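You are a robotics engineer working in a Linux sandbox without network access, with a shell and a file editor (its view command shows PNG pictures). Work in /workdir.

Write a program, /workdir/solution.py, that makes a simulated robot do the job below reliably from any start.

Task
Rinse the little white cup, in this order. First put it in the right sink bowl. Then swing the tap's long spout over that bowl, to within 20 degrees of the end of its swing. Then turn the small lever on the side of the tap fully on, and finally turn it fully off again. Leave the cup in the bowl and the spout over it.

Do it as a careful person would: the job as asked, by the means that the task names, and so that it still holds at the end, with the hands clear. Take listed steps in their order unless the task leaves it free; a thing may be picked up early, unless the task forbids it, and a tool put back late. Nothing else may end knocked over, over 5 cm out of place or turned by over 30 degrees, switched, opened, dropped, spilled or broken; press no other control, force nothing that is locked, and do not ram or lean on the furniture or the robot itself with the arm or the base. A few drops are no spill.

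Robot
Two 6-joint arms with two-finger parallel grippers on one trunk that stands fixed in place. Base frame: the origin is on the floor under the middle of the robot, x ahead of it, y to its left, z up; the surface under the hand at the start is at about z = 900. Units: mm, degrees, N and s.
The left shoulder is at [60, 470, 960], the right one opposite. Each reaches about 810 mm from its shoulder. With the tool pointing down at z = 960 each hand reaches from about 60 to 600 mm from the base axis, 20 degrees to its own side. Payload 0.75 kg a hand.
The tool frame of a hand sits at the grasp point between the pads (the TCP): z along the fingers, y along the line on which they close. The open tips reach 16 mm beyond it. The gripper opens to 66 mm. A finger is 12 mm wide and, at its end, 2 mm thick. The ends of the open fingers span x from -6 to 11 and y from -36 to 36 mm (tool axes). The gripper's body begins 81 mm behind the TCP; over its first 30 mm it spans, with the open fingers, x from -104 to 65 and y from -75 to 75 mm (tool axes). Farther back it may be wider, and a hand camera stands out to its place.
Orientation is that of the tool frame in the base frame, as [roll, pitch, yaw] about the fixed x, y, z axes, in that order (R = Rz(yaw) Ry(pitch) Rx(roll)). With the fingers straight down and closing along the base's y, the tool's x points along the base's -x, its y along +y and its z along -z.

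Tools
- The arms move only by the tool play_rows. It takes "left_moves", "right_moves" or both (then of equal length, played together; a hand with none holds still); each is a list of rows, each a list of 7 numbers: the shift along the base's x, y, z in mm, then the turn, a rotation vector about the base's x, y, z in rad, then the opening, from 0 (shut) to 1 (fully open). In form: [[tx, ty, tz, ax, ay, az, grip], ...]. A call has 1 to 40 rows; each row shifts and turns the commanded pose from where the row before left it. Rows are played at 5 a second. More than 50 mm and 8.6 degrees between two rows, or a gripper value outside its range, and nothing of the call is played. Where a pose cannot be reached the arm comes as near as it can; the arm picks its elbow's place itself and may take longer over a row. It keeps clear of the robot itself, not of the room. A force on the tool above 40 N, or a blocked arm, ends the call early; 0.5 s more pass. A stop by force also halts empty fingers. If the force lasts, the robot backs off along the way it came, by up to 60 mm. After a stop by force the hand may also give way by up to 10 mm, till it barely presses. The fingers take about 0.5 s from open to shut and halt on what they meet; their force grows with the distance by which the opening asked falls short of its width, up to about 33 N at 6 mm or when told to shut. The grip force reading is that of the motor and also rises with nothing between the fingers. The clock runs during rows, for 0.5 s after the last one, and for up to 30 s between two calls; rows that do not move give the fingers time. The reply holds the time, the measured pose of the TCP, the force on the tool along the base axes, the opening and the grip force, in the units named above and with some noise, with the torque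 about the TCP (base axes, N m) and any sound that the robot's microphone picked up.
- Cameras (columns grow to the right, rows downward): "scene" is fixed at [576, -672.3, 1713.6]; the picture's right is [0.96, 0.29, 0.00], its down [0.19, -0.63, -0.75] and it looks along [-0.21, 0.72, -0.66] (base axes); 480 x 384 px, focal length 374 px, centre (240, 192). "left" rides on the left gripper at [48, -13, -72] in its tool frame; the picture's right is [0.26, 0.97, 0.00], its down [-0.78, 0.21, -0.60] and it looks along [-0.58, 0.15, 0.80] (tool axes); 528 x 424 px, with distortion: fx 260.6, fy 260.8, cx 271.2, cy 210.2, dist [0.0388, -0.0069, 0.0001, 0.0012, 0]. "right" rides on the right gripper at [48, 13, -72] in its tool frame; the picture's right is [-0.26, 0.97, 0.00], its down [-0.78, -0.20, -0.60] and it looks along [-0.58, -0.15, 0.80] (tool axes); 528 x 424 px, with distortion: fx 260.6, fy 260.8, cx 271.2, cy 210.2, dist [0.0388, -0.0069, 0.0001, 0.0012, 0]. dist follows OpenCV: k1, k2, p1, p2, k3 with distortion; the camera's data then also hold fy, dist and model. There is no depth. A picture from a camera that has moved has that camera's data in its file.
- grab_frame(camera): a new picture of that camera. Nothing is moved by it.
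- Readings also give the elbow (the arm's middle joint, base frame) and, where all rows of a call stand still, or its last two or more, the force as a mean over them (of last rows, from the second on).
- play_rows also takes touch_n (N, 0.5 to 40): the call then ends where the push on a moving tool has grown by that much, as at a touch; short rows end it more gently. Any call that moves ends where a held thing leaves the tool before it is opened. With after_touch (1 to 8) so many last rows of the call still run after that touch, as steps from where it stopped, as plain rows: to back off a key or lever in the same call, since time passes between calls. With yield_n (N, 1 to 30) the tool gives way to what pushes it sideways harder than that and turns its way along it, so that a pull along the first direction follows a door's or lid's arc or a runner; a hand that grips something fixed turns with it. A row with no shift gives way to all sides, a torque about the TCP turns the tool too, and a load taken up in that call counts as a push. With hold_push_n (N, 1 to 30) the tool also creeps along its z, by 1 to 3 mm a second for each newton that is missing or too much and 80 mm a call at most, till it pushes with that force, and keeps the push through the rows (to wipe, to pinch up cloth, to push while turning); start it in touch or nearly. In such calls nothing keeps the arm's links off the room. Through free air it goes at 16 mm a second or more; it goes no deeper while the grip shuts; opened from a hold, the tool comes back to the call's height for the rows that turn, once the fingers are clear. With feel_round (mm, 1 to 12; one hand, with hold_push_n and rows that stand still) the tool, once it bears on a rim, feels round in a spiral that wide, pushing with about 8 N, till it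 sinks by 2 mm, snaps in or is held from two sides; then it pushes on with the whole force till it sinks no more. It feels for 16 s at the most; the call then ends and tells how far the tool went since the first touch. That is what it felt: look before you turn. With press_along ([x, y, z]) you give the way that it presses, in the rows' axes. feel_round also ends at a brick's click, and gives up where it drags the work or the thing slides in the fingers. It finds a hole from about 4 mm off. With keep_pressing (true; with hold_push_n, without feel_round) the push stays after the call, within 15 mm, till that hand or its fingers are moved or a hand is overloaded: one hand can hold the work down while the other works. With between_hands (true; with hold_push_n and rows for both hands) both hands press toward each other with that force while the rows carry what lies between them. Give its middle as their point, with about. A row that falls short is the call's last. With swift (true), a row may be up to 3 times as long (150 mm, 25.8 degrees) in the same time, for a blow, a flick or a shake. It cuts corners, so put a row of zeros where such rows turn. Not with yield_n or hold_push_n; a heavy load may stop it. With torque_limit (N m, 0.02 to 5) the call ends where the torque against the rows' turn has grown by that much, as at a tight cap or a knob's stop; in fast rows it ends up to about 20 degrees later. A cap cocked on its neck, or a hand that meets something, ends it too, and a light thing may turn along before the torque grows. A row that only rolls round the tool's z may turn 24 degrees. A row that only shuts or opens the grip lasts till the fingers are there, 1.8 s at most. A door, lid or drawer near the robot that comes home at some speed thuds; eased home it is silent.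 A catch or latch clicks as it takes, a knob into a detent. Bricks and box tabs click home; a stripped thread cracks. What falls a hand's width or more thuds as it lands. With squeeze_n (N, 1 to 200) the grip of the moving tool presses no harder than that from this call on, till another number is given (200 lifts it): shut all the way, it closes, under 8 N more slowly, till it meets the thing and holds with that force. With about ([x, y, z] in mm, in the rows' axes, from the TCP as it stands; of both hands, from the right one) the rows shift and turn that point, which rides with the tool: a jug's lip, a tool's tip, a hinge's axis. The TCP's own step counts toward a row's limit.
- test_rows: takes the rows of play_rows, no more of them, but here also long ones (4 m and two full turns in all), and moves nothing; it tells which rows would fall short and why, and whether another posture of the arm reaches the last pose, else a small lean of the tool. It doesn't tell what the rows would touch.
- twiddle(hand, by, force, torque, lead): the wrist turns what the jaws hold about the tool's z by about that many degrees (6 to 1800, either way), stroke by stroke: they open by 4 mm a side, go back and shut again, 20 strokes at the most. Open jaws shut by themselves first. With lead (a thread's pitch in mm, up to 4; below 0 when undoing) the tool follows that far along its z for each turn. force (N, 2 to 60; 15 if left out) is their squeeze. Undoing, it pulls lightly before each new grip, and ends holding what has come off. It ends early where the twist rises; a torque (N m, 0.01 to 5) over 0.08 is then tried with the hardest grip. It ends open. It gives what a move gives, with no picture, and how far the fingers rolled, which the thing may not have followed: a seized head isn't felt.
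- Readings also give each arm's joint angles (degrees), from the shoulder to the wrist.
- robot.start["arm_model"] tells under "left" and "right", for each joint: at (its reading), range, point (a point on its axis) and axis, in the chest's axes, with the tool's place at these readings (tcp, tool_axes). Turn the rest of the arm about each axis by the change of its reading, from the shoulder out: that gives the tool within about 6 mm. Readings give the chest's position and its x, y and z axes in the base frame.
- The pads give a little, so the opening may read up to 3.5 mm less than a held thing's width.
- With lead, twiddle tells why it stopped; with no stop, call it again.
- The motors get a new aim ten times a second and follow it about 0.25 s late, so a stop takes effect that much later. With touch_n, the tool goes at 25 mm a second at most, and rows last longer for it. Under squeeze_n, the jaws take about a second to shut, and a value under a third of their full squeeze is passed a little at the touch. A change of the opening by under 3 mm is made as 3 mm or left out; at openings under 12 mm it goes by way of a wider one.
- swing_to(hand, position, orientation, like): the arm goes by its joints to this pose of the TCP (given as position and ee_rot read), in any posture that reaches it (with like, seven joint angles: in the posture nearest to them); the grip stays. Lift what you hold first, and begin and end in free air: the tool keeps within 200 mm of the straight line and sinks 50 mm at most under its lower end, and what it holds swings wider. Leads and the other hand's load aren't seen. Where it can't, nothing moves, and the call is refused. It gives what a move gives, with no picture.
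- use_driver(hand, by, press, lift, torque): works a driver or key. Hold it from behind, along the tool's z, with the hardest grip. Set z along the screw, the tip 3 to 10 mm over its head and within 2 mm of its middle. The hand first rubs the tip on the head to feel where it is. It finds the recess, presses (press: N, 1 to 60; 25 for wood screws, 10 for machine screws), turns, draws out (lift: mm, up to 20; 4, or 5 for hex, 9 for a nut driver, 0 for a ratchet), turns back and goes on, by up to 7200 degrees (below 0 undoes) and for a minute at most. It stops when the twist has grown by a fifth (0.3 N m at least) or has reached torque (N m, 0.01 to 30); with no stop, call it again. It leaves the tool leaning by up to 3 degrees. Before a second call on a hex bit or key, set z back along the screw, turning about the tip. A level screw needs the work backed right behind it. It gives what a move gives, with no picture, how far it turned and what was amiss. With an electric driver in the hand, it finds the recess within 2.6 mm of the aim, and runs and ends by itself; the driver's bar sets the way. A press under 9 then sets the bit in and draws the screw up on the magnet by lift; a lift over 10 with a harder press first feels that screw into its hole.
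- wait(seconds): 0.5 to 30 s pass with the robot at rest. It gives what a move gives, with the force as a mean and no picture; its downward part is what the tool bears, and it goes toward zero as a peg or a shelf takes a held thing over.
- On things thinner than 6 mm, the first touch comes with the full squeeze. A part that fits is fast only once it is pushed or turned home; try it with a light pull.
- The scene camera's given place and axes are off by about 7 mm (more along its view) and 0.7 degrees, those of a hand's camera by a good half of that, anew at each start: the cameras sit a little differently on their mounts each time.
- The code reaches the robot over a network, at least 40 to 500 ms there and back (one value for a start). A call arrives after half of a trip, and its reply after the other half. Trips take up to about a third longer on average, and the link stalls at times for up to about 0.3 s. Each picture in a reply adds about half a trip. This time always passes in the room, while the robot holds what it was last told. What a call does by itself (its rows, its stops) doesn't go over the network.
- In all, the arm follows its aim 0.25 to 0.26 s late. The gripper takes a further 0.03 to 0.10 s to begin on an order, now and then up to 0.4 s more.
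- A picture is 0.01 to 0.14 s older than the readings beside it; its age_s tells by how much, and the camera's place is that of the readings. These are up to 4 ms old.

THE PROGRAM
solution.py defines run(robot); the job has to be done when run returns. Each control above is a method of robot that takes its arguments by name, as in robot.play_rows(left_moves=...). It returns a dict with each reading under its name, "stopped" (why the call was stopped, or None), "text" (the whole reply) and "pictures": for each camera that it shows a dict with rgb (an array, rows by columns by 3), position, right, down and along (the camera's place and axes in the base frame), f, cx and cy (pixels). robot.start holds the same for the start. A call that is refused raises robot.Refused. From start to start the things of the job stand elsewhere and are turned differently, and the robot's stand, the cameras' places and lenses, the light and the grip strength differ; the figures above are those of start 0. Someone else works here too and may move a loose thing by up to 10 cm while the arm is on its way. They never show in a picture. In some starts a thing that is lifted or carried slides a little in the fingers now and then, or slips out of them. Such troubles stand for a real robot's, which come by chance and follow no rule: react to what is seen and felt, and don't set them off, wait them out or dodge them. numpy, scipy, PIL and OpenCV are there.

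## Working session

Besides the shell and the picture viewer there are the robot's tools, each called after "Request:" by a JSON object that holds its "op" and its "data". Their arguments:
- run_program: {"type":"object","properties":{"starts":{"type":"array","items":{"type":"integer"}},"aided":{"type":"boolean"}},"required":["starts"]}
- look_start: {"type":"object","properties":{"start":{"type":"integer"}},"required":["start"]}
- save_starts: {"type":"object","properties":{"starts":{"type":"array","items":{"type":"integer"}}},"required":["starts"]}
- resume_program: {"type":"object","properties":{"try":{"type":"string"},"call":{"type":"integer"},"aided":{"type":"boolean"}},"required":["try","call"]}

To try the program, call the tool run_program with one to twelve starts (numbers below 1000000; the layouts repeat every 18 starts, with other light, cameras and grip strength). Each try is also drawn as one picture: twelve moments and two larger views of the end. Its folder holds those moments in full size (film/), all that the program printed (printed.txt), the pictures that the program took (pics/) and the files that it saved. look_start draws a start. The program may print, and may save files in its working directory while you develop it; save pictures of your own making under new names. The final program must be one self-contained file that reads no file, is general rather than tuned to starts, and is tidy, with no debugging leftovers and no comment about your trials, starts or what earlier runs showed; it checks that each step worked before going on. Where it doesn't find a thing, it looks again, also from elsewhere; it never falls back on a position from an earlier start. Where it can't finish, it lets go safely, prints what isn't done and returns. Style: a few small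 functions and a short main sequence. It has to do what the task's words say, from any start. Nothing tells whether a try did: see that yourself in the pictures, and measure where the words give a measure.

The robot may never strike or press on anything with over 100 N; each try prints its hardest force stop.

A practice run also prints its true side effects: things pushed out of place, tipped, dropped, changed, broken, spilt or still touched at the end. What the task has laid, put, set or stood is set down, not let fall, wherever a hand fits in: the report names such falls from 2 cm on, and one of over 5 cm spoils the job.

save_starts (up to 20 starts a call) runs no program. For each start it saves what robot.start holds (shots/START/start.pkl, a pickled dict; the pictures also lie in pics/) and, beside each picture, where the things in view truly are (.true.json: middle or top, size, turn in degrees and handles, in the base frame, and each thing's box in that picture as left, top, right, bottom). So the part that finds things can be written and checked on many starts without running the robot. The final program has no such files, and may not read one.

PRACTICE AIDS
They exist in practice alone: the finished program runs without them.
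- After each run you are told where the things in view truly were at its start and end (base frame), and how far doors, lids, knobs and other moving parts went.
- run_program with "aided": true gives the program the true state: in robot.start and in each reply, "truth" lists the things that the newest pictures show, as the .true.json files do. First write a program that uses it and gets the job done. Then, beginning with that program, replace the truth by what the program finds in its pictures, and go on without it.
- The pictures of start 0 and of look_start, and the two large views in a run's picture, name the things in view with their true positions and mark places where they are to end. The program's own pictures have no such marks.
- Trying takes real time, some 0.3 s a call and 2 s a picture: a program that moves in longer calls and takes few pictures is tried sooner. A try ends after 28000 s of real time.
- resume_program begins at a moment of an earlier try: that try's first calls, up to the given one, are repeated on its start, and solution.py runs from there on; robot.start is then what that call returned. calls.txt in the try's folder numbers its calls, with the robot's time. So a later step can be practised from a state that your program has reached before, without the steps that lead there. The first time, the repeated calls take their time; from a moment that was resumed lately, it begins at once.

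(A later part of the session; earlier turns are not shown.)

Request:
{"op": "run_program", "data": {"starts": [62,63,64,65,66,68,69,70,71,72,73,121]}}

```text
start 62: the program ran to its end; ended at 251 s after 137 calls; force stops 0; side effects: none; picture: runs/035_start62/film.png
truly, at the start (base frame, mm): kahawa cup middle [410.0, -275.0, 927.0], turned -38.0 degrees; sink right top [490.0, 55.0, 754.0], turned -90.0 degrees; sink swivel spout middle [630.0, 241.0, 1136.0], turned to -10.0 degrees (shut -50.0, open 50.0); sink tap lever middle [695.0, 181.0, 969.0], turned to 0.0 degrees (shut 0.0, open 50.0); microwave door middle [379.0, -595.0, 1021.0], turned to 0.0 degrees (shut 0.0, open 100.0); tea glass middle [340.0, -386.0, 943.0], turned -90.0 degrees; microwave power middle [231.0, -721.0, 1040.0], turned to 100.0 degrees (shut 0.0, open 100.0); microwave timer middle [231.0, -721.0, 965.0], turned to 0.0 degrees (shut 0.0, open 180.0); microwave middle [457.0, -723.0, 1017.0], turned -134.0 degrees; sandwich maker plug middle [240.0, 783.0, 921.0], turned 142.0 degrees; white plate middle [688.0, -375.0, 1168.0], turned 0.0 degrees; white plate middle [688.0, -341.0, 1168.0], turned 0.0 degrees; flask stopper middle [528.0, 815.0, 1142.0], turned -30.0 degrees; white plate middle [688.0, -307.0, 1168.0], turned 0.0 degrees; white plate middle [688.0, -273.0, 1168.0], turned 0.0 degrees; dish rack middle [686.0, -290.0, 1054.0], turned -90.0 degrees
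truly, at the end (base frame, mm): kahawa cup middle [528.0, 36.0, 778.0], turned 19.0 degrees; sink right top [490.0, 55.0, 754.0], turned -90.0 degrees; sink swivel spout middle [653.0, 180.0, 1136.0], turned to 50.0 degrees (shut -50.0, open 50.0); sink tap lever middle [695.0, 181.0, 969.0], turned to -0.0 degrees (shut 0.0, open 50.0); microwave door middle [379.0, -595.0, 1021.0], turned to 0.0 degrees (shut 0.0, open 100.0); tea glass middle [340.0, -386.0, 943.0], turned -90.0 degrees; microwave power middle [231.0, -721.0, 1040.0], turned to 100.0 degrees (shut 0.0, open 100.0); microwave timer middle [231.0, -721.0, 965.0], turned to 0.0 degrees (shut 0.0, open 180.0); microwave middle [457.0, -723.0, 1017.0], turned -134.0 degrees; white plate middle [688.0, -375.0, 1168.0], turned 0.0 degrees; white plate middle [688.0, -341.0, 1168.0], turned 0.0 degrees; white plate middle [688.0, -307.0, 1168.0], turned 0.0 degrees; white plate middle [688.0, -273.0, 1168.0], turned 0.0 degrees; dish rack middle [686.0, -290.0, 1054.0], turned -90.0 degrees
truly, parts that move: sink swivel spout turns from -50 (shut) to 50 (open) degrees: -10 at the start, -10 to 50 on the way, 50 at the end; sink tap lever turns from 0 (shut) to 50 (open) degrees: 0 at the start, 0 to 50 on the way, -0 at the end; microwave door turns from 0 (shut) to 100 (open) degrees: 0 at the start, 0 to 0 on the way, 0 at the end; microwave power turns from 0 (shut) to 100 (open) degrees: 100 at the start, 100 to 100 on the way, 100 at the end; microwave timer turns from 0 (shut) to 180 (open) degrees: 0 at the start, 0 to 0 on the way, 0 at the end

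start 63: the program ran to its end; ended at 202 s after 101 calls; force stops 0; side effects: none; picture: runs/035_start63/film.png
truly, at the start (base frame, mm): kahawa cup middle [445.0, -220.0, 927.0], turned 171.0 degrees; sink right top [540.0, 55.0, 754.0], turned -90.0 degrees; sink swivel spout middle [680.0, 241.0, 1136.0], turned to -10.0 degrees (shut -50.0, open 50.0); sink tap lever middle [745.0, 181.0, 969.0], turned to 0.0 degrees (shut 0.0, open 50.0); microwave door middle [429.0, -595.0, 1021.0], turned to 0.0 degrees (shut 0.0, open 100.0); microwave timer middle [281.0, -721.0, 965.0], turned to 0.0 degrees (shut 0.0, open 180.0); tea glass middle [533.0, -280.0, 943.0], turned -90.0 degrees; microwave middle [507.0, -723.0, 1017.0], turned -134.0 degrees; sandwich maker plug middle [290.0, 783.0, 921.0], turned 142.0 degrees; flask stopper middle [578.0, 815.0, 1142.0], turned -30.0 degrees; white plate middle [738.0, -375.0, 1168.0], turned 0.0 degrees
truly, at the end (base frame, mm): kahawa cup middle [555.0, 14.0, 778.0], turned -108.0 degrees; sink swivel spout middle [702.0, 180.0, 1136.0], turned to 49.1 degrees (shut -50.0, open 50.0); sink tap lever middle [745.0, 181.0, 969.0], turned to -0.0 degrees (shut 0.0, open 50.0); microwave door middle [429.0, -595.0, 1021.0], turned to 0.0 degrees (shut 0.0, open 100.0); microwave timer middle [281.0, -721.0, 965.0], turned to 0.0 degrees (shut 0.0, open 180.0); tea glass middle [533.0, -280.0, 943.0], turned -90.0 degrees; sandwich maker plug middle [290.0, 783.0, 921.0], turned 142.0 degrees; microwave middle [507.0, -723.0, 1017.0], turned -134.0 degrees; flask stopper middle [578.0, 815.0, 1142.0], turned -30.0 degrees
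truly, parts that move: sink swivel spout turns from -50 (shut) to 50 (open) degrees: -10 at the start, -10 to 49.1 on the way, 49.1 at the end; sink tap lever turns from 0 (shut) to 50 (open) degrees: 0 at the start, 0 to 50 on the way, -0 at the end; microwave door turns from 0 (shut) to 100 (open) degrees: 0 at the start, 0 to 0 on the way, 0 at the end; microwave timer turns from 0 (shut) to 180 (open) degrees: 0 at the start, 0 to 0 on the way, 0 at the end; right sink cupboard door turns from 0 (shut) to 95 (open) degrees: 0 at the start, 0 to 0 on the way, 0 at the end

start 64: the program ran to its end; ended at 181 s after 98 calls; force stops 0; side effects: none; picture: runs/035_start64/film.png
truly, at the start (base frame, mm): kahawa cup middle [431.0, -211.0, 927.0], turned -75.0 degrees; sink right top [490.0, 55.0, 754.0], turned -90.0 degrees; sink swivel spout middle [630.0, 241.0, 1136.0], turned to -10.0 degrees (shut -50.0, open 50.0); sink tap lever middle [695.0, 181.0, 969.0], turned to 0.0 degrees (shut 0.0, open 50.0); microwave door middle [379.0, -595.0, 1021.0], turned to 0.0 degrees (shut 0.0, open 100.0); tea glass middle [340.0, -351.0, 943.0], turned -90.0 degrees; microwave timer middle [231.0, -721.0, 965.0], turned to 0.0 degrees (shut 0.0, open 180.0); microwave middle [457.0, -723.0, 1017.0], turned -134.0 degrees; sandwich maker plug middle [240.0, 783.0, 921.0], turned 142.0 degrees; white plate middle [688.0, -375.0, 1168.0], turned 0.0 degrees; white plate middle [688.0, -341.0, 1168.0], turned 0.0 degrees; flask stopper middle [528.0, 815.0, 1142.0], turned -30.0 degrees; white plate middle [688.0, -307.0, 1168.0], turned 0.0 degrees; white plate middle [688.0, -273.0, 1168.0], turned 0.0 degrees; dish rack middle [686.0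, -290.0, 1054.0], turned -90.0 degrees; vacuum flask middle [543.0, 806.0, 1011.0], turned -30.0 degrees
truly, at the end (base frame, mm): kahawa cup middle [522.0, 40.0, 778.0], turned -13.0 degrees; sink right top [490.0, 55.0, 754.0], turned -90.0 degrees; sink swivel spout middle [651.0, 181.0, 1136.0], turned to 48.0 degrees (shut -50.0, open 50.0); sink tap lever middle [695.0, 181.0, 969.0], turned to -0.0 degrees (shut 0.0, open 50.0); microwave door middle [379.0, -595.0, 1021.0], turned to 0.0 degrees (shut 0.0, open 100.0); tea glass middle [340.0, -351.0, 943.0], turned -90.0 degrees; microwave timer middle [231.0, -721.0, 965.0], turned to 0.0 degrees (shut 0.0, open 180.0); microwave middle [457.0, -723.0, 1017.0], turned -134.0 degrees; sandwich maker plug middle [240.0, 783.0, 921.0], turned 142.0 degrees; white plate middle [688.0, -375.0, 1168.0], turned 0.0 degrees; white plate middle [688.0, -341.0, 1168.0], turned 0.0 degrees; flask stopper middle [528.0, 815.0, 1142.0], turned -30.0 degrees; white plate middle [688.0, -307.0, 1168.0], turned 0.0 degrees; white plate middle [688.0, -273.0, 1168.0], turned 0.0 degrees
truly, parts that move: sink swivel spout turns from -50 (shut) to 50 (open) degrees: -10 at the start, -10 to 48 on the way, 48 at the end; sink tap lever turns from 0 (shut) to 50 (open) degrees: 0 at the start, 0 to 50 on the way, -0 at the end; microwave door turns from 0 (shut) to 100 (open) degrees: 0 at the start, 0 to 0 on the way, 0 at the end; microwave timer turns from 0 (shut) to 180 (open) degrees: 0 at the start, 0 to 0 on the way, 0 at the end

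start 65: the program ran to its end; ended at 145 s after 97 calls; force stops 1, the hardest at 40 N; side effects: none; picture: runs/035_start65/film.png
truly, at the start (base frame, mm): kahawa cup middle [342.0, -172.0, 927.0], turned -44.0 degrees; sink right top [490.0, 55.0, 754.0], turned -90.0 degrees; sink swivel spout middle [630.0, 241.0, 1136.0], turned to -10.0 degrees (shut -50.0, open 50.0); sink tap lever middle [695.0, 181.0, 969.0], turned to 0.0 degrees (shut 0.0, open 50.0); microwave door middle [379.0, -595.0, 1021.0], turned to 0.0 degrees (shut 0.0, open 100.0); tea glass middle [340.0, -376.0, 943.0], turned -90.0 degrees; microwave timer middle [231.0, -721.0, 965.0], turned to 0.0 degrees (shut 0.0, open 180.0); microwave middle [457.0, -723.0, 1017.0], turned -134.0 degrees; sandwich maker plug middle [240.0, 783.0, 921.0], turned 142.0 degrees; white plate middle [688.0, -375.0, 1168.0], turned 0.0 degrees; white plate middle [688.0, -341.0, 1168.0], turned 0.0 degrees; flask stopper middle [528.0, 815.0, 1142.0], turned -30.0 degrees; white plate middle [688.0, -307.0, 1168.0], turned 0.0 degrees; white plate middle [688.0, -273.0, 1168.0], turned 0.0 degrees; dish rack middle [686.0, -290.0, 1054.0], turned -90.0 degrees; vacuum flask middle [543.0, 806.0, 1011.0], turned -30.0 degrees
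truly, at the end (base frame, mm): kahawa cup middle [519.0, 15.0, 778.0], turned 13.0 degrees; sink swivel spout middle [653.0, 180.0, 1136.0], turned to 50.0 degrees (shut -50.0, open 50.0); sink tap lever middle [695.0, 181.0, 969.0], turned to -0.0 degrees (shut 0.0, open 50.0); microwave door middle [379.0, -595.0, 1021.0], turned to 0.0 degrees (shut 0.0, open 100.0); tea glass middle [340.0, -376.0, 943.0], turned -90.0 degrees; microwave timer middle [231.0, -721.0, 965.0], turned to 0.0 degrees (shut 0.0, open 180.0); sandwich maker plug middle [240.0, 783.0, 921.0], turned 142.0 degrees; microwave middle [457.0, -723.0, 1017.0], turned -134.0 degrees; white plate middle [688.0, -375.0, 1168.0], turned 0.0 degrees; flask stopper middle [528.0, 815.0, 1142.0], turned -30.0 degrees; white plate middle [688.0, -341.0, 1168.0], turned 0.0 degrees; white plate middle [688.0, -307.0, 1168.0], turned 0.0 degrees; white plate middle [688.0, -273.0, 1168.0], turned 0.0 degrees; vacuum flask middle [543.0, 806.0, 1011.0], turned -30.0 degrees; dish rack middle [686.0, -290.0, 1054.0], turned -90.0 degrees; white plate middle [688.0, -239.0, 1168.0], turned 0.0 degrees
truly, parts that move: sink swivel spout turns from -50 (shut) to 50 (open) degrees: -10 at the start, -10 to 50 on the way, 50 at the end; sink tap lever turns from 0 (shut) to 50 (open) degrees: 0 at the start, 0 to 50 on the way, -0 at the end; microwave door turns from 0 (shut) to 100 (open) degrees: 0 at the start, 0 to 0 on the way, 0 at the end; microwave timer turns from 0 (shut) to 180 (open) degrees: 0 at the start, 0 to 0 on the way, 0 at the end

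start 66: the program ran to its end; ended at 176 s after 97 calls; force stops 0; side effects: none; picture: runs/035_start66/film.png
truly, at the start (base frame, mm): kahawa cup middle [394.0, -178.0, 927.0], turned 5.0 degrees; sink right top [490.0, 55.0, 754.0], turned -90.0 degrees; sink swivel spout middle [630.0, 241.0, 1136.0], turned to -10.0 degrees (shut -50.0, open 50.0); sink tap lever middle [695.0, 181.0, 969.0], turned to 0.0 degrees (shut 0.0, open 50.0); microwave door middle [379.0, -595.0, 1021.0], turned to 0.0 degrees (shut 0.0, open 100.0); microwave power middle [231.0, -721.0, 1040.0], turned to 100.0 degrees (shut 0.0, open 100.0); tea glass middle [434.0, -280.0, 943.0], turned -90.0 degrees; microwave timer middle [231.0, -721.0, 965.0], turned to 0.0 degrees (shut 0.0, open 180.0); microwave middle [457.0, -723.0, 1017.0], turned -134.0 degrees; sandwich maker plug middle [240.0, 783.0, 921.0], turned 142.0 degrees; white plate middle [688.0, -375.0, 1168.0], turned 0.0 degrees; white plate middle [688.0, -341.0, 1168.0], turned 0.0 degrees; white plate middle [688.0, -307.0, 1168.0], turned 0.0 degrees; white plate middle [688.0, -273.0, 1168.0], turned 0.0 degrees; dish rack middle [686.0, -290.0, 1054.0], turned -90.0 degrees; vacuum flask middle [543.0, 806.0, 1011.0], turned -30.0 degrees
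truly, at the end (base frame, mm): kahawa cup middle [505.0, 10.0, 778.0], turned 65.0 degrees; sink right top [490.0, 55.0, 754.0], turned -90.0 degrees; sink swivel spout middle [650.0, 182.0, 1136.0], turned to 47.1 degrees (shut -50.0, open 50.0); sink tap lever middle [695.0, 181.0, 969.0], turned to -0.0 degrees (shut 0.0, open 50.0); microwave door middle [379.0, -595.0, 1021.0], turned to 0.0 degrees (shut 0.0, open 100.0); microwave power middle [231.0, -721.0, 1040.0], turned to 100.0 degrees (shut 0.0, open 100.0); tea glass middle [434.0, -280.0, 943.0], turned -90.0 degrees; microwave timer middle [231.0, -721.0, 965.0], turned to 0.0 degrees (shut 0.0, open 180.0); microwave middle [457.0, -723.0, 1017.0], turned -134.0 degrees; white plate middle [688.0, -375.0, 1168.0], turned 0.0 degrees; white plate middle [688.0, -341.0, 1168.0], turned 0.0 degrees; white plate middle [688.0, -307.0, 1168.0], turned 0.0 degrees; white plate middle [688.0, -273.0, 1168.0], turned 0.0 degrees; dish rack middle [686.0, -290.0, 1054.0], turned -90.0 degrees; white plate middle [688.0, -239.0, 1168.0], turned 0.0 degrees
truly, parts that move: sink swivel spout turns from -50 (shut) to 50 (open) degrees: -10 at the start, -10 to 47.1 on the way, 47.1 at the end; sink tap lever turns from 0 (shut) to 50 (open) degrees: 0 at the start, 0 to 50 on the way, -0 at the end; microwave door turns from 0 (shut) to 100 (open) degrees: 0 at the start, 0 to 0 on the way, 0 at the end; microwave power turns from 0 (shut) to 100 (open) degrees: 100 at the start, 100 to 100 on the way, 100 at the end; microwave timer turns from 0 (shut) to 180 (open) degrees: 0 at the start, 0 to 0 on the way, 0 at the end

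start 68: the program ran to its end; ended at 164 s after 97 calls; force stops 0; side effects: none; picture: runs/035_start68/film.png
truly, at the start (base frame, mm): kahawa cup middle [322.0, -242.0, 927.0], turned -173.0 degrees; sink right top [490.0, 55.0, 754.0], turned -90.0 degrees; sink swivel spout middle [630.0, 241.0, 1136.0], turned to -10.0 degrees (shut -50.0, open 50.0); sink tap lever middle [695.0, 181.0, 969.0], turned to 0.0 degrees (shut 0.0, open 50.0); microwave door middle [379.0, -595.0, 1021.0], turned to 0.0 degrees (shut 0.0, open 100.0); microwave power middle [231.0, -721.0, 1040.0], turned to 100.0 degrees (shut 0.0, open 100.0); tea glass middle [405.0, -280.0, 943.0], turned -90.0 degrees; microwave timer middle [231.0, -721.0, 965.0], turned to 0.0 degrees (shut 0.0, open 180.0); microwave middle [457.0, -723.0, 1017.0], turned -134.0 degrees; sandwich maker plug middle [240.0, 783.0, 921.0], turned 142.0 degrees; white plate middle [688.0, -375.0, 1168.0], turned 0.0 degrees; white plate middle [688.0, -341.0, 1168.0], turned 0.0 degrees; flask stopper middle [528.0, 815.0, 1142.0], turned -30.0 degrees; white plate middle [688.0, -307.0, 1168.0], turned 0.0 degrees; white plate middle [688.0, -273.0, 1168.0], turned 0.0 degrees; dish rack middle [686.0, -290.0, 1054.0], turned -90.0 degrees
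truly, at the end (base frame, mm): kahawa cup middle [510.0, 15.0, 778.0], turned -121.0 degrees; sink right top [490.0, 55.0, 754.0], turned -90.0 degrees; sink swivel spout middle [653.0, 180.0, 1136.0], turned to 50.0 degrees (shut -50.0, open 50.0); sink tap lever middle [695.0, 181.0, 969.0], turned to 0.1 degrees (shut 0.0, open 50.0); microwave door middle [379.0, -595.0, 1021.0], turned to 0.0 degrees (shut 0.0, open 100.0); microwave power middle [231.0, -721.0, 1040.0], turned to 100.0 degrees (shut 0.0, open 100.0); tea glass middle [405.0, -280.0, 943.0], turned -90.0 degrees; microwave timer middle [231.0, -721.0, 965.0], turned to 0.0 degrees (shut 0.0, open 180.0); microwave middle [457.0, -723.0, 1017.0], turned -134.0 degrees; white plate middle [688.0, -375.0, 1168.0], turned 0.0 degrees; white plate middle [688.0, -341.0, 1168.0], turned 0.0 degrees; white plate middle [688.0, -307.0, 1168.0], turned 0.0 degrees
truly, parts that move: sink swivel spout turns from -50 (shut) to 50 (open) degrees: -10 at the start, -10 to 50 on the way, 50 at the end; sink tap lever turns from 0 (shut) to 50 (open) degrees: 0 at the start, 0 to 49.9 on the way, 0.1 at the end; microwave door turns from 0 (shut) to 100 (open) degrees: 0 at the start, 0 to 0 on the way, 0 at the end; microwave power turns from 0 (shut) to 100 (open) degrees: 100 at the start, 100 to 100 on the way, 100 at the end; microwave timer turns from 0 (shut) to 180 (open) degrees: 0 at the start, 0 to 0 on the way, 0 at the end

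start 69: the program ran to its end; ended at 175 s after 99 calls; force stops 0; side effects: none; picture: runs/035_start69/film.png
truly, at the start (base frame, mm): kahawa cup middle [521.0, -256.0, 927.0], turned -71.0 degrees; sink right top [540.0, 55.0, 754.0], turned -90.0 degrees; sink swivel spout middle [680.0, 241.0, 1136.0], turned to -10.0 degrees (shut -50.0, open 50.0); sink tap lever middle [745.0, 181.0, 969.0], turned to 0.0 degrees (shut 0.0, open 50.0); microwave door middle [429.0, -595.0, 1021.0], turned to 0.0 degrees (shut 0.0, open 100.0); tea glass middle [390.0, -344.0, 943.0], turned -90.0 degrees; microwave power middle [281.0, -721.0, 1040.0], turned to 100.0 degrees (shut 0.0, open 100.0); microwave timer middle [281.0, -721.0, 965.0], turned to 0.0 degrees (shut 0.0, open 180.0); microwave middle [507.0, -723.0, 1017.0], turned -134.0 degrees; sandwich maker plug middle [290.0, 783.0, 921.0], turned 142.0 degrees; flask stopper middle [578.0, 815.0, 1142.0], turned -30.0 degrees; white plate middle [738.0, -375.0, 1168.0], turned 0.0 degrees
truly, at the end (base frame, mm): kahawa cup middle [553.0, 12.0, 778.0], turned -20.0 degrees; sink swivel spout middle [703.0, 180.0, 1136.0], turned to 50.0 degrees (shut -50.0, open 50.0); sink tap lever middle [745.0, 181.0, 969.0], turned to -0.0 degrees (shut 0.0, open 50.0); microwave door middle [429.0, -595.0, 1021.0], turned to 0.0 degrees (shut 0.0, open 100.0); tea glass middle [390.0, -344.0, 943.0], turned -90.0 degrees; microwave power middle [281.0, -721.0, 1040.0], turned to 100.0 degrees (shut 0.0, open 100.0); microwave timer middle [281.0, -721.0, 965.0], turned to 0.0 degrees (shut 0.0, open 180.0); microwave middle [507.0, -723.0, 1017.0], turned -134.0 degrees; sandwich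 maker plug middle [290.0, 783.0, 921.0], turned 142.0 degrees; flask stopper middle [578.0, 815.0, 1142.0], turned -30.0 degrees; white plate middle [738.0, -375.0, 1168.0], turned 0.0 degrees
truly, parts that move: sink swivel spout turns from -50 (shut) to 50 (open) degrees: -10 at the start, -10 to 50 on the way, 50 at the end; sink tap lever turns from 0 (shut) to 50 (open) degrees: 0 at the start, 0 to 50 on the way, -0 at the end; microwave door turns from 0 (shut) to 100 (open) degrees: 0 at the start, 0 to 0 on the way, 0 at the end; microwave power turns from 0 (shut) to 100 (open) degrees: 100 at the start, 100 to 100 on the way, 100 at the end; microwave timer turns from 0 (shut) to 180 (open) degrees: 0 at the start, 0 to 0 on the way, 0 at the end

start 70: the program ran to its end; ended at 211 s after 111 calls; force stops 0; side effects: none; picture: runs/035_start70/film.png
truly, at the start (base frame, mm): kahawa cup middle [423.0, -296.0, 927.0], turned 123.0 degrees; sink right top [490.0, 55.0, 754.0], turned -90.0 degrees; sink swivel spout middle [630.0, 241.0, 1136.0], turned to -10.0 degrees (shut -50.0, open 50.0); sink tap lever middle [695.0, 181.0, 969.0], turned to 0.0 degrees (shut 0.0, open 50.0); microwave door middle [379.0, -595.0, 1021.0], turned to 0.0 degrees (shut 0.0, open 100.0); tea glass middle [340.0, -401.0, 943.0], turned -90.0 degrees; microwave middle [457.0, -723.0, 1017.0], turned -134.0 degrees; sandwich maker plug middle [240.0, 783.0, 921.0], turned 142.0 degrees; white plate middle [688.0, -375.0, 1168.0], turned 0.0 degrees; white plate middle [688.0, -341.0, 1168.0], turned 0.0 degrees; flask stopper middle [528.0, 815.0, 1142.0], turned -30.0 degrees; white plate middle [688.0, -307.0, 1168.0], turned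 0.0 degrees; white plate middle [688.0, -273.0, 1168.0], turned 0.0 degrees; dish rack middle [686.0, -290.0, 1054.0], turned -90.0 degrees; vacuum flask middle [543.0, 806.0, 1011.0], turned -30.0 degrees
truly, at the end (base frame, mm): kahawa cup middle [519.0, 37.0, 778.0], turned -177.0 degrees; sink right top [490.0, 55.0, 754.0], turned -90.0 degrees; sink swivel spout middle [652.0, 180.0, 1136.0], turned to 49.5 degrees (shut -50.0, open 50.0); sink tap lever middle [695.0, 181.0, 969.0], turned to -0.0 degrees (shut 0.0, open 50.0); microwave door middle [379.0, -595.0, 1021.0], turned to 0.0 degrees (shut 0.0, open 100.0); tea glass middle [340.0, -401.0, 943.0], turned -90.0 degrees; microwave timer middle [231.0, -721.0, 965.0], turned to 0.0 degrees (shut 0.0, open 180.0); microwave middle [457.0, -723.0, 1017.0], turned -134.0 degrees; sandwich maker plug middle [240.0, 783.0, 921.0], turned 142.0 degrees; white plate middle [688.0, -375.0, 1168.0], turned 0.0 degrees; white plate middle [688.0, -341.0, 1168.0], turned 0.0 degrees; flask stopper middle [528.0, 815.0, 1142.0], turned -30.0 degrees; white plate middle [688.0, -307.0, 1168.0], turned 0.0 degrees; white plate middle [688.0, -273.0, 1168.0], turned 0.0 degrees; dish rack middle [686.0, -290.0, 1054.0], turned -90.0 degrees; vacuum flask middle [543.0, 806.0, 1011.0], turned -30.0 degrees
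truly, parts that move: sink swivel spout turns from -50 (shut) to 50 (open) degrees: -10 at the start, -10 to 49.5 on the way, 49.5 at the end; sink tap lever turns from 0 (shut) to 50 (open) degrees: 0 at the start, 0 to 49.1 on the way, -0 at the end; microwave door turns from 0 (shut) to 100 (open) degrees: 0 at the start, 0 to 0 on the way, 0 at the end; microwave timer turns from 0 (shut) to 180 (open) degrees: 0 at the start, 0 to 0 on the way, 0 at the end
Looking again: the cup was no longer where it had been seen.

start 71: the program ran to its end; ended at 186 s after 99 calls; force stops 0; side effects: none; picture: runs/035_start71/film.png
truly, at the start (base frame, mm): kahawa cup middle [416.0, -187.0, 927.0], turned 160.0 degrees; sink right top [490.0, 55.0, 754.0], turned -90.0 degrees; sink swivel spout middle [630.0, 241.0, 1136.0], turned to -10.0 degrees (shut -50.0, open 50.0); sink tap lever middle [695.0, 181.0, 969.0], turned to 0.0 degrees (shut 0.0, open 50.0); microwave door middle [379.0, -595.0, 1021.0], turned to 0.0 degrees (shut 0.0, open 100.0); microwave power middle [231.0, -721.0, 1040.0], turned to 100.0 degrees (shut 0.0, open 100.0); tea glass middle [373.0, -280.0, 943.0], turned -90.0 degrees; microwave timer middle [231.0, -721.0, 965.0], turned to 0.0 degrees (shut 0.0, open 180.0); microwave middle [457.0, -723.0, 1017.0], turned -134.0 degrees; sandwich maker plug middle [240.0, 783.0, 921.0], turned 142.0 degrees; white plate middle [688.0, -375.0, 1168.0], turned 0.0 degrees; white plate middle [688.0, -341.0, 1168.0], turned 0.0 degrees; flask stopper middle [528.0, 815.0, 1142.0], turned -30.0 degrees; white plate middle [688.0, -307.0, 1168.0], turned 0.0 degrees; white plate middle [688.0, -273.0, 1168.0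], turned 0.0 degrees; dish rack middle [686.0, -290.0, 1054.0], turned -90.0 degrees
truly, at the end (base frame, mm): kahawa cup middle [521.0, 34.0, 778.0], turned -143.0 degrees; sink right top [490.0, 55.0, 754.0], turned -90.0 degrees; sink swivel spout middle [652.0, 180.0, 1136.0], turned to 49.0 degrees (shut -50.0, open 50.0); sink tap lever middle [695.0, 181.0, 969.0], turned to -0.0 degrees (shut 0.0, open 50.0); microwave door middle [379.0, -595.0, 1021.0], turned to 0.0 degrees (shut 0.0, open 100.0); tea glass middle [373.0, -280.0, 943.0], turned -90.0 degrees; microwave timer middle [231.0, -721.0, 965.0], turned to 0.0 degrees (shut 0.0, open 180.0); microwave middle [457.0, -723.0, 1017.0], turned -134.0 degrees; white plate middle [688.0, -375.0, 1168.0], turned 0.0 degrees; white plate middle [688.0, -341.0, 1168.0], turned 0.0 degrees; white plate middle [688.0, -307.0, 1168.0], turned 0.0 degrees; white plate middle [688.0, -273.0, 1168.0], turned 0.0 degrees; dish rack middle [686.0, -290.0, 1054.0], turned -90.0 degrees
truly, parts that move: sink swivel spout turns from -50 (shut) to 50 (open) degrees: -10 at the start, -10 to 49 on the way, 49 at the end; sink tap lever turns from 0 (shut) to 50 (open) degrees: 0 at the start, 0 to 50 on the way, -0 at the end; microwave door turns from 0 (shut) to 100 (open) degrees: 0 at the start, 0 to 0 on the way, 0 at the end; microwave power turns from 0 (shut) to 100 (open) degrees: 100 at the start, 100 to 100 on the way, 100 at the end; microwave timer turns from 0 (shut) to 180 (open) degrees: 0 at the start, 0 to 0 on the way, 0 at the end

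start 72: the program ran to its end; ended at 183 s after 118 calls; force stops 0; side effects: none; picture: runs/035_start72/film.png
truly, at the start (base frame, mm): kahawa cup middle [372.0, -191.0, 927.0], turned -90.0 degrees; sink right top [490.0, 55.0, 754.0], turned -90.0 degrees; sink swivel spout middle [630.0, 241.0, 1136.0], turned to -10.0 degrees (shut -50.0, open 50.0); sink tap lever middle [695.0, 181.0, 969.0], turned to 0.0 degrees (shut 0.0, open 50.0); microwave door middle [379.0, -595.0, 1021.0], turned to 0.0 degrees (shut 0.0, open 100.0); microwave timer middle [231.0, -721.0, 965.0], turned to 0.0 degrees (shut 0.0, open 180.0); tea glass middle [442.0, -280.0, 943.0], turned -90.0 degrees; microwave middle [457.0, -723.0, 1017.0], turned -134.0 degrees; sandwich maker plug middle [240.0, 783.0, 921.0], turned 142.0 degrees; white plate middle [688.0, -375.0, 1168.0], turned 0.0 degrees; white plate middle [688.0, -341.0, 1168.0], turned 0.0 degrees; flask stopper middle [528.0, 815.0, 1142.0], turned -30.0 degrees; white plate middle [688.0, -307.0, 1168.0], turned 0.0 degrees; white plate middle [688.0, -273.0, 1168.0], turned 0.0 degrees; dish rack middle [686.0, -290.0, 1054.0], turned -90.0 degrees; vacuum flask middle [543.0, 806.0, 1011.0], turned -30.0 degrees
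truly, at the end (base frame, mm): kahawa cup middle [517.0, 20.0, 778.0], turned -26.0 degrees; sink right top [490.0, 55.0, 754.0], turned -90.0 degrees; sink swivel spout middle [653.0, 180.0, 1136.0], turned to 50.0 degrees (shut -50.0, open 50.0); sink tap lever middle [695.0, 181.0, 969.0], turned to -0.0 degrees (shut 0.0, open 50.0); microwave door middle [379.0, -595.0, 1021.0], turned to 0.0 degrees (shut 0.0, open 100.0); tea glass middle [442.0, -280.0, 943.0], turned -90.0 degrees; microwave timer middle [231.0, -721.0, 965.0], turned to 0.0 degrees (shut 0.0, open 180.0); microwave middle [457.0, -723.0, 1017.0], turned -134.0 degrees; sandwich maker plug middle [240.0, 783.0, 921.0], turned 142.0 degrees; flask stopper middle [528.0, 815.0, 1142.0], turned -30.0 degrees; white plate middle [688.0, -375.0, 1168.0], turned 0.0 degrees; white plate middle [688.0, -341.0, 1168.0], turned 0.0 degrees; white plate middle [688.0, -307.0, 1168.0], turned 0.0 degrees; vacuum flask middle [543.0, 806.0, 1011.0], turned -30.0 degrees; white plate middle [688.0, -273.0, 1168.0], turned 0.0 degrees; dish rack middle [686.0, -290.0, 1054.0], turned -90.0 degrees
truly, parts that move: sink swivel spout turns from -50 (shut) to 50 (open) degrees: -10 at the start, -10 to 50 on the way, 50 at the end; sink tap lever turns from 0 (shut) to 50 (open) degrees: 0 at the start, 0 to 50 on the way, -0 at the end; microwave door turns from 0 (shut) to 100 (open) degrees: 0 at the start, 0 to 0 on the way, 0 at the end; microwave timer turns from 0 (shut) to 180 (open) degrees: 0 at the start, 0 to 0 on the way, 0 at the end

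start 73: the program ran to its end; ended at 205 s after 116 calls; force stops 0; side effects: none; picture: runs/035_start73/film.png
truly, at the start (base frame, mm): kahawa cup middle [372.0, -159.0, 927.0], turned -75.0 degrees; sink right top [540.0, 55.0, 754.0], turned -90.0 degrees; sink swivel spout middle [680.0, 241.0, 1136.0], turned to -10.0 degrees (shut -50.0, open 50.0); sink tap lever middle [745.0, 181.0, 969.0], turned to 0.0 degrees (shut 0.0, open 50.0); microwave door middle [429.0, -595.0, 1021.0], turned to 0.0 degrees (shut 0.0, open 100.0); tea glass middle [390.0, -312.0, 943.0], turned -90.0 degrees; microwave timer middle [281.0, -721.0, 965.0], turned to 0.0 degrees (shut 0.0, open 180.0); microwave middle [507.0, -723.0, 1017.0], turned -134.0 degrees; sandwich maker plug middle [290.0, 783.0, 921.0], turned 142.0 degrees; white plate middle [738.0, -375.0, 1168.0], turned 0.0 degrees
truly, at the end (base frame, mm): kahawa cup middle [552.0, 14.0, 778.0], turned -17.0 degrees; sink right top [540.0, 55.0, 754.0], turned -90.0 degrees; sink swivel spout middle [702.0, 180.0, 1136.0], turned to 49.3 degrees (shut -50.0, open 50.0); sink tap lever middle [745.0, 181.0, 969.0], turned to -0.0 degrees (shut 0.0, open 50.0); microwave door middle [429.0, -595.0, 1021.0], turned to 0.0 degrees (shut 0.0, open 100.0); tea glass middle [390.0, -312.0, 943.0], turned -90.0 degrees; microwave timer middle [281.0, -721.0, 965.0], turned to 0.0 degrees (shut 0.0, open 180.0); microwave middle [507.0, -723.0, 1017.0], turned -134.0 degrees; white plate middle [738.0, -375.0, 1168.0], turned 0.0 degrees
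truly, parts that move: sink swivel spout turns from -50 (shut) to 50 (open) degrees: -10 at the start, -10 to 49.3 on the way, 49.3 at the end; sink tap lever turns from 0 (shut) to 50 (open) degrees: 0 at the start, 0 to 50 on the way, -0 at the end; microwave door turns from 0 (shut) to 100 (open) degrees: 0 at the start, 0 to 0 on the way, 0 at the end; microwave timer turns from 0 (shut) to 180 (open) degrees: 0 at the start, 0 to 0 on the way, 0 at the end; right sink cupboard door turns from 0 (shut) to 95 (open) degrees: 0 at the start, 0 to 0 on the way, 0 at the end; microwave power turns from 0 (shut) to 100 (open) degrees: 100 at the start, 100 to 100 on the way, 100 at the end

start 121: the program ran to its end; ended at 149 s after 100 calls; force stops 0; side effects: none; picture: runs/035_start121/film.png
truly, at the start (base frame, mm): kahawa cup middle [488.0, -137.0, 927.0], turned -125.0 degrees; sink right top [540.0, 105.0, 754.0], turned -90.0 degrees; sink swivel spout middle [680.0, 291.0, 1136.0], turned to -10.0 degrees (shut -50.0, open 50.0); sink tap lever middle [745.0, 231.0, 969.0], turned to 0.0 degrees (shut 0.0, open 50.0); microwave door middle [429.0, -545.0, 1021.0], turned to 0.0 degrees (shut 0.0, open 100.0); microwave power middle [281.0, -671.0, 1040.0], turned to 100.0 degrees (shut 0.0, open 100.0); microwave timer middle [281.0, -671.0, 965.0], turned to 0.0 degrees (shut 0.0, open 180.0); microwave middle [507.0, -673.0, 1017.0], turned -134.0 degrees; tea glass middle [577.0, -230.0, 943.0], turned -90.0 degrees; sandwich maker plug middle [290.0, 833.0, 921.0], turned 142.0 degrees
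truly, at the end (base frame, mm): kahawa cup middle [541.0, 50.0, 778.0], turned -56.0 degrees; sink right top [540.0, 105.0, 754.0], turned -90.0 degrees; sink swivel spout middle [702.0, 230.0, 1136.0], turned to 49.4 degrees (shut -50.0, open 50.0); sink tap lever middle [745.0, 231.0, 969.0], turned to -0.0 degrees (shut 0.0, open 50.0); microwave door middle [429.0, -545.0, 1021.0], turned to 0.0 degrees (shut 0.0, open 100.0); microwave power middle [281.0, -671.0, 1040.0], turned to 100.0 degrees (shut 0.0, open 100.0); microwave timer middle [281.0, -671.0, 965.0], turned to 0.0 degrees (shut 0.0, open 180.0); microwave middle [507.0, -673.0, 1017.0], turned -134.0 degrees; sandwich maker plug middle [290.0, 833.0, 921.0], turned 142.0 degrees; tea glass middle [577.0, -230.0, 943.0], turned -90.0 degrees
truly, parts that move: sink swivel spout turns from -50 (shut) to 50 (open) degrees: -10 at the start, -10 to 49.4 on the way, 49.4 at the end; sink tap lever turns from 0 (shut) to 50 (open) degrees: 0 at the start, 0 to 50 on the way, -0 at the end; microwave door turns from 0 (shut) to 100 (open) degrees: 0 at the start, 0 to 0 on the way, 0 at the end; microwave power turns from 0 (shut) to 100 (open) degrees: 100 at the start, 100 to 100 on the way, 100 at the end; microwave timer turns from 0 (shut) to 180 (open) degrees: 0 at the start, 0 to 0 on the way, 0 at the end
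```

```bash
cd /workdir/runs && ls 035_start65; for s in 65 62 72 73; do echo "== $s"; awk '{printf "%s:%s:%s ", $1,$2,substr($4,1,1)} NF>4{print $0}' 035_start$s/calls.txt; echo; done; cmp ../solution.py ../dev/core.py && echo same
```

```text
calls.txt
film
film.png
pics
printed.txt
solution.py
== 65
1:0.1:g 2:3.6:s 3:4.8:p 4:4.8:g 5:5.2:g 6:8.7:p 7:8.8:g 8:11.5:s 9:11.6:g 10:15.2:p 11:15.3:g 12:17.3:p 13:17.4:g 14:19.5:p 15:19.6:g 16:21.4:p 17:21.5:g 18:23.3:p 19:23.4:g 20:28.4:p 21:28.5:g 22:30.3:p 23:32.5:p 24:34.1:p 25:34.1:g 26:37.3:p 27:39.2:p 28:39.3:g 29:40.2:g 30:40.6:g 31:44.0:s 32:44.1:g 33:44.8:g 34:44.9:g 35:46.0:s 36:46.1:g 37:48.5:p 38:48.6:g 39:50.7:p 40:51.6:p 41:53.6:p 42:58.0:p 43:61.6:p 44:68.4:p 45:70.8:p 46:73.2:p 47:74.4:p 48:75.7:s 49:75.8:g 50:76.7:g 51:76.8:g 52:77.8:s 53:77.9:g 54:78.7:g 55:78.8:g 56:81.9:s 57:81.9:g 58:84.1:p 59:84.2:g 60:86.5:p 61:88.3:p 62:91.7:p 63:95.3:p 64:98.1:p 65:99.5:p 66:101.9:p 67:103.2:p 68:106.2:s 69:106.2:g 70:107.0:g 71:107.1:g 72:108.0:s 73:108.1:g 74:108.9:g 75:109.0:g 76:112.0:s 77:112.0:g 78:114.4:p 79:114.5:g 80:116.4:p 81:118.2:p 82:121.7:p 83:125.3:p 84:128.6:p 85:130.0:p 86:132.3:p 87:133.7:p 88:136.7:s 89:136.8:g 90:137.6:g 91:137.7:g 92:138.6:s 93:138.7:g 94:139.5:g 95:139.6:g 96:142.3:s 97:144.6:s 
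== 62
1:0.2:g 2:4.4:s 3:5.8:p 4:6.2:g 5:6.9:g 6:10.9:p 7:11.2:g 8:14.4:s 9:14.8:g 10:18.3:p 11:19.5:p 12:19.8:g 13:22.2:p 14:22.5:g 15:25.1:p 16:25.4:g 17:27.5:p 18:27.8:g 19:29.9:p 20:30.2:g 21:36.4:p 22:36.7:g 23:39.1:p 24:41.1:p 25:43.0:p 26:43.3:g 27:46.9:p 28:48.9:p 29:49.2:g 30:50.5:g 31:51.3:g 32:55.0:s 33:55.3:g 34:56.4:g 35:56.9:g 36:58.4:s 37:58.7:g 38:61.4:p 39:61.7:g 40:64.2:p 41:65.4:p 42:67.4:p 43:68.6:p 44:73.2:p 45:77.0:p 46:84.1:p 47:86.7:p 48:89.4:p 49:90.8:p 50:92.4:s 51:92.7:g 52:93.8:g 53:94.3:g 54:95.6:s 55:95.9:g 56:97.1:g 57:97.6:g 58:101.2:s 59:101.5:g 60:104.2:p 61:104.5:g 62:106.8:p 63:108.1:p 64:110.1:p 65:111.3:p 66:114.9:p 67:118.7:p 68:120.8:p 69:122.8:p 70:125.4:p 71:127.5:p 72:130.6:s 73:130.9:g 74:132.0:g 75:132.4:g 76:135.9:s 77:136.2:g 78:139.0:p 79:139.3:g 80:141.7:p 81:142.9:p 82:144.9:p 83:148.5:p 84:152.3:p 85:154.1:p 86:156.2:p 87:158.8:p 88:160.8:p 89:164.0:s 90:164.3:g 91:165.5:g 92:166.0:g 93:169.4:s 94:169.7:g 95:172.6:p 96:172.9:g 97:175.7:p 98:176.9:p 99:178.9:p 100:180.1:p 101:183.9:p 102:187.8:p 103:191.5:p 104:193.6:p 105:196.2:p 106:198.2:p 107:201.4:s 108:201.7:g 109:202.6:g 110:203.1:g 111:204.4:s 112:204.7:g 113:205.6:g 114:206.1:g 115:209.5:s 116:209.8:g 117:212.7:p 118:213.0:g 119:215.5:p 120:217.5:p 121:218.8:p 122:222.4:p 123:226.2:p 124:230.2:p 125:232.3:p 126:234.9:p 127:236.9:p 128:240.1:s 129:240.4:g 130:241.6:g 131:242.0:g 132:243.3:s 133:243.6:g 134:244.6:g 135:245.1:g 136:248.1:s 137:250.7:s 
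== 72
1:0.1:g 2:3.9:s 3:5.1:p 4:5.2:g 5:5.6:g 6:9.2:p 7:9.3:g 8:12.4:s 9:12.5:g 10:15.9:p 11:16.0:g 12:18.1:p 13:18.2:g 14:20.5:p 15:21.5:p 16:21.6:g 17:23.6:p 18:23.6:g 19:25.5:p 20:25.6:g 21:30.8:p 22:30.9:g 23:32.7:p 24:33.7:p 25:34.7:p 26:36.1:p 27:37.5:p 28:37.7:g 29:40.9:p 30:42.7:p 31:42.8:g 32:43.9:g 33:44.3:g 34:47.9:s 35:48.0:g 36:48.8:g 37:49.0:g 38:50.1:s 39:50.2:g 40:52.6:p 41:52.7:g 42:54.8:p 43:55.9:p 44:57.7:p 45:58.7:p 46:63.3:p 47:66.9:p 48:73.9:p 49:75.3:p 50:77.7:p 51:78.9:p 52:80.4:s 53:80.5:g 54:81.3:g 55:81.5:g 56:82.5:s 57:82.7:g 58:83.5:g 59:83.7:g 60:86.8:s 61:87.0:g 62:89.2:p 63:89.3:g 64:91.6:p 65:93.4:p 66:97.0:p 67:100.7:p 68:103.8:p 69:105.2:p 70:107.7:p 71:109.1:p 72:112.0:s 73:112.2:g 74:113.0:g 75:113.2:g 76:114.2:s 77:114.3:g 78:115.2:g 79:115.4:g 80:118.5:s 81:118.5:g 82:121.1:p 83:121.3:g 84:123.3:p 85:125.1:p 86:126.1:p 87:129.6:p 88:133.4:p 89:136.1:p 90:137.5:p 91:139.9:p 92:141.3:p 93:144.3:s 94:144.5:g 95:145.2:g 96:145.4:g 97:148.6:s 98:148.7:g 99:150.8:p 100:150.9:g 101:152.9:p 102:154.8:p 103:158.4:p 104:162.0:p 105:165.8:p 106:167.3:p 107:169.7:p 108:171.1:p 109:174.2:s 110:174.3:g 111:175.1:g 112:175.2:g 113:176.2:s 114:176.3:g 115:177.2:g 116:177.3:g 117:180.0:s 118:182.5:s 
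== 73
1:0.2:g 2:4.7:s 3:6.0:p 4:6.3:g 5:6.9:g 6:10.6:p 7:10.9:g 8:13.9:s 9:14.2:g 10:17.9:p 11:18.2:g 12:20.5:p 13:20.8:g 14:23.3:p 15:23.6:g 16:25.8:p 17:26.0:g 18:28.1:p 19:28.5:g 20:33.7:p 21:34.0:g 22:36.0:p 23:37.6:p 24:39.5:p 25:39.7:g 26:43.2:p 27:45.2:p 28:45.6:g 29:46.8:g 30:47.5:g 31:51.1:s 32:51.4:g 33:52.5:g 34:52.9:g 35:54.3:s 36:54.5:g 37:57.0:p 38:57.2:g 39:59.6:p 40:60.9:p 41:62.9:p 42:67.5:p 43:71.2:p 44:78.2:p 45:81.4:p 46:84.0:p 47:85.4:p 48:86.9:s 49:87.2:g 50:88.4:g 51:88.8:g 52:90.1:s 53:90.4:g 54:91.5:g 55:91.9:g 56:95.2:s 57:95.5:g 58:97.9:p 59:98.1:g 60:100.7:p 61:101.8:p 62:103.8:p 63:107.4:p 64:111.3:p 65:113.4:p 66:115.0:p 67:117.5:p 68:119.1:p 69:122.2:s 70:122.6:g 71:123.6:g 72:124.1:g 73:127.3:s 74:127.6:g 75:130.4:p 76:130.7:g 77:133.1:p 78:135.0:p 79:138.8:p 80:142.6:p 81:146.7:p 82:148.3:p 83:150.8:p 84:152.4:p 85:155.4:s 86:155.7:g 87:156.9:g 88:157.3:g 89:158.5:s 90:158.8:g 91:159.8:g 92:160.3:g 93:163.5:s 94:163.8:g 95:166.5:p 96:166.8:g 97:169.2:p 98:170.4:p 99:172.4:p 100:173.7:p 101:177.2:p 102:181.0:p 103:185.4:p 104:187.0:p 105:189.8:p 106:191.4:p 107:194.5:s 108:194.7:g 109:195.7:g 110:196.2:g 111:197.4:s 112:197.7:g 113:198.7:g 114:199.3:g 115:202.2:s 116:204.7:s 
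same
```

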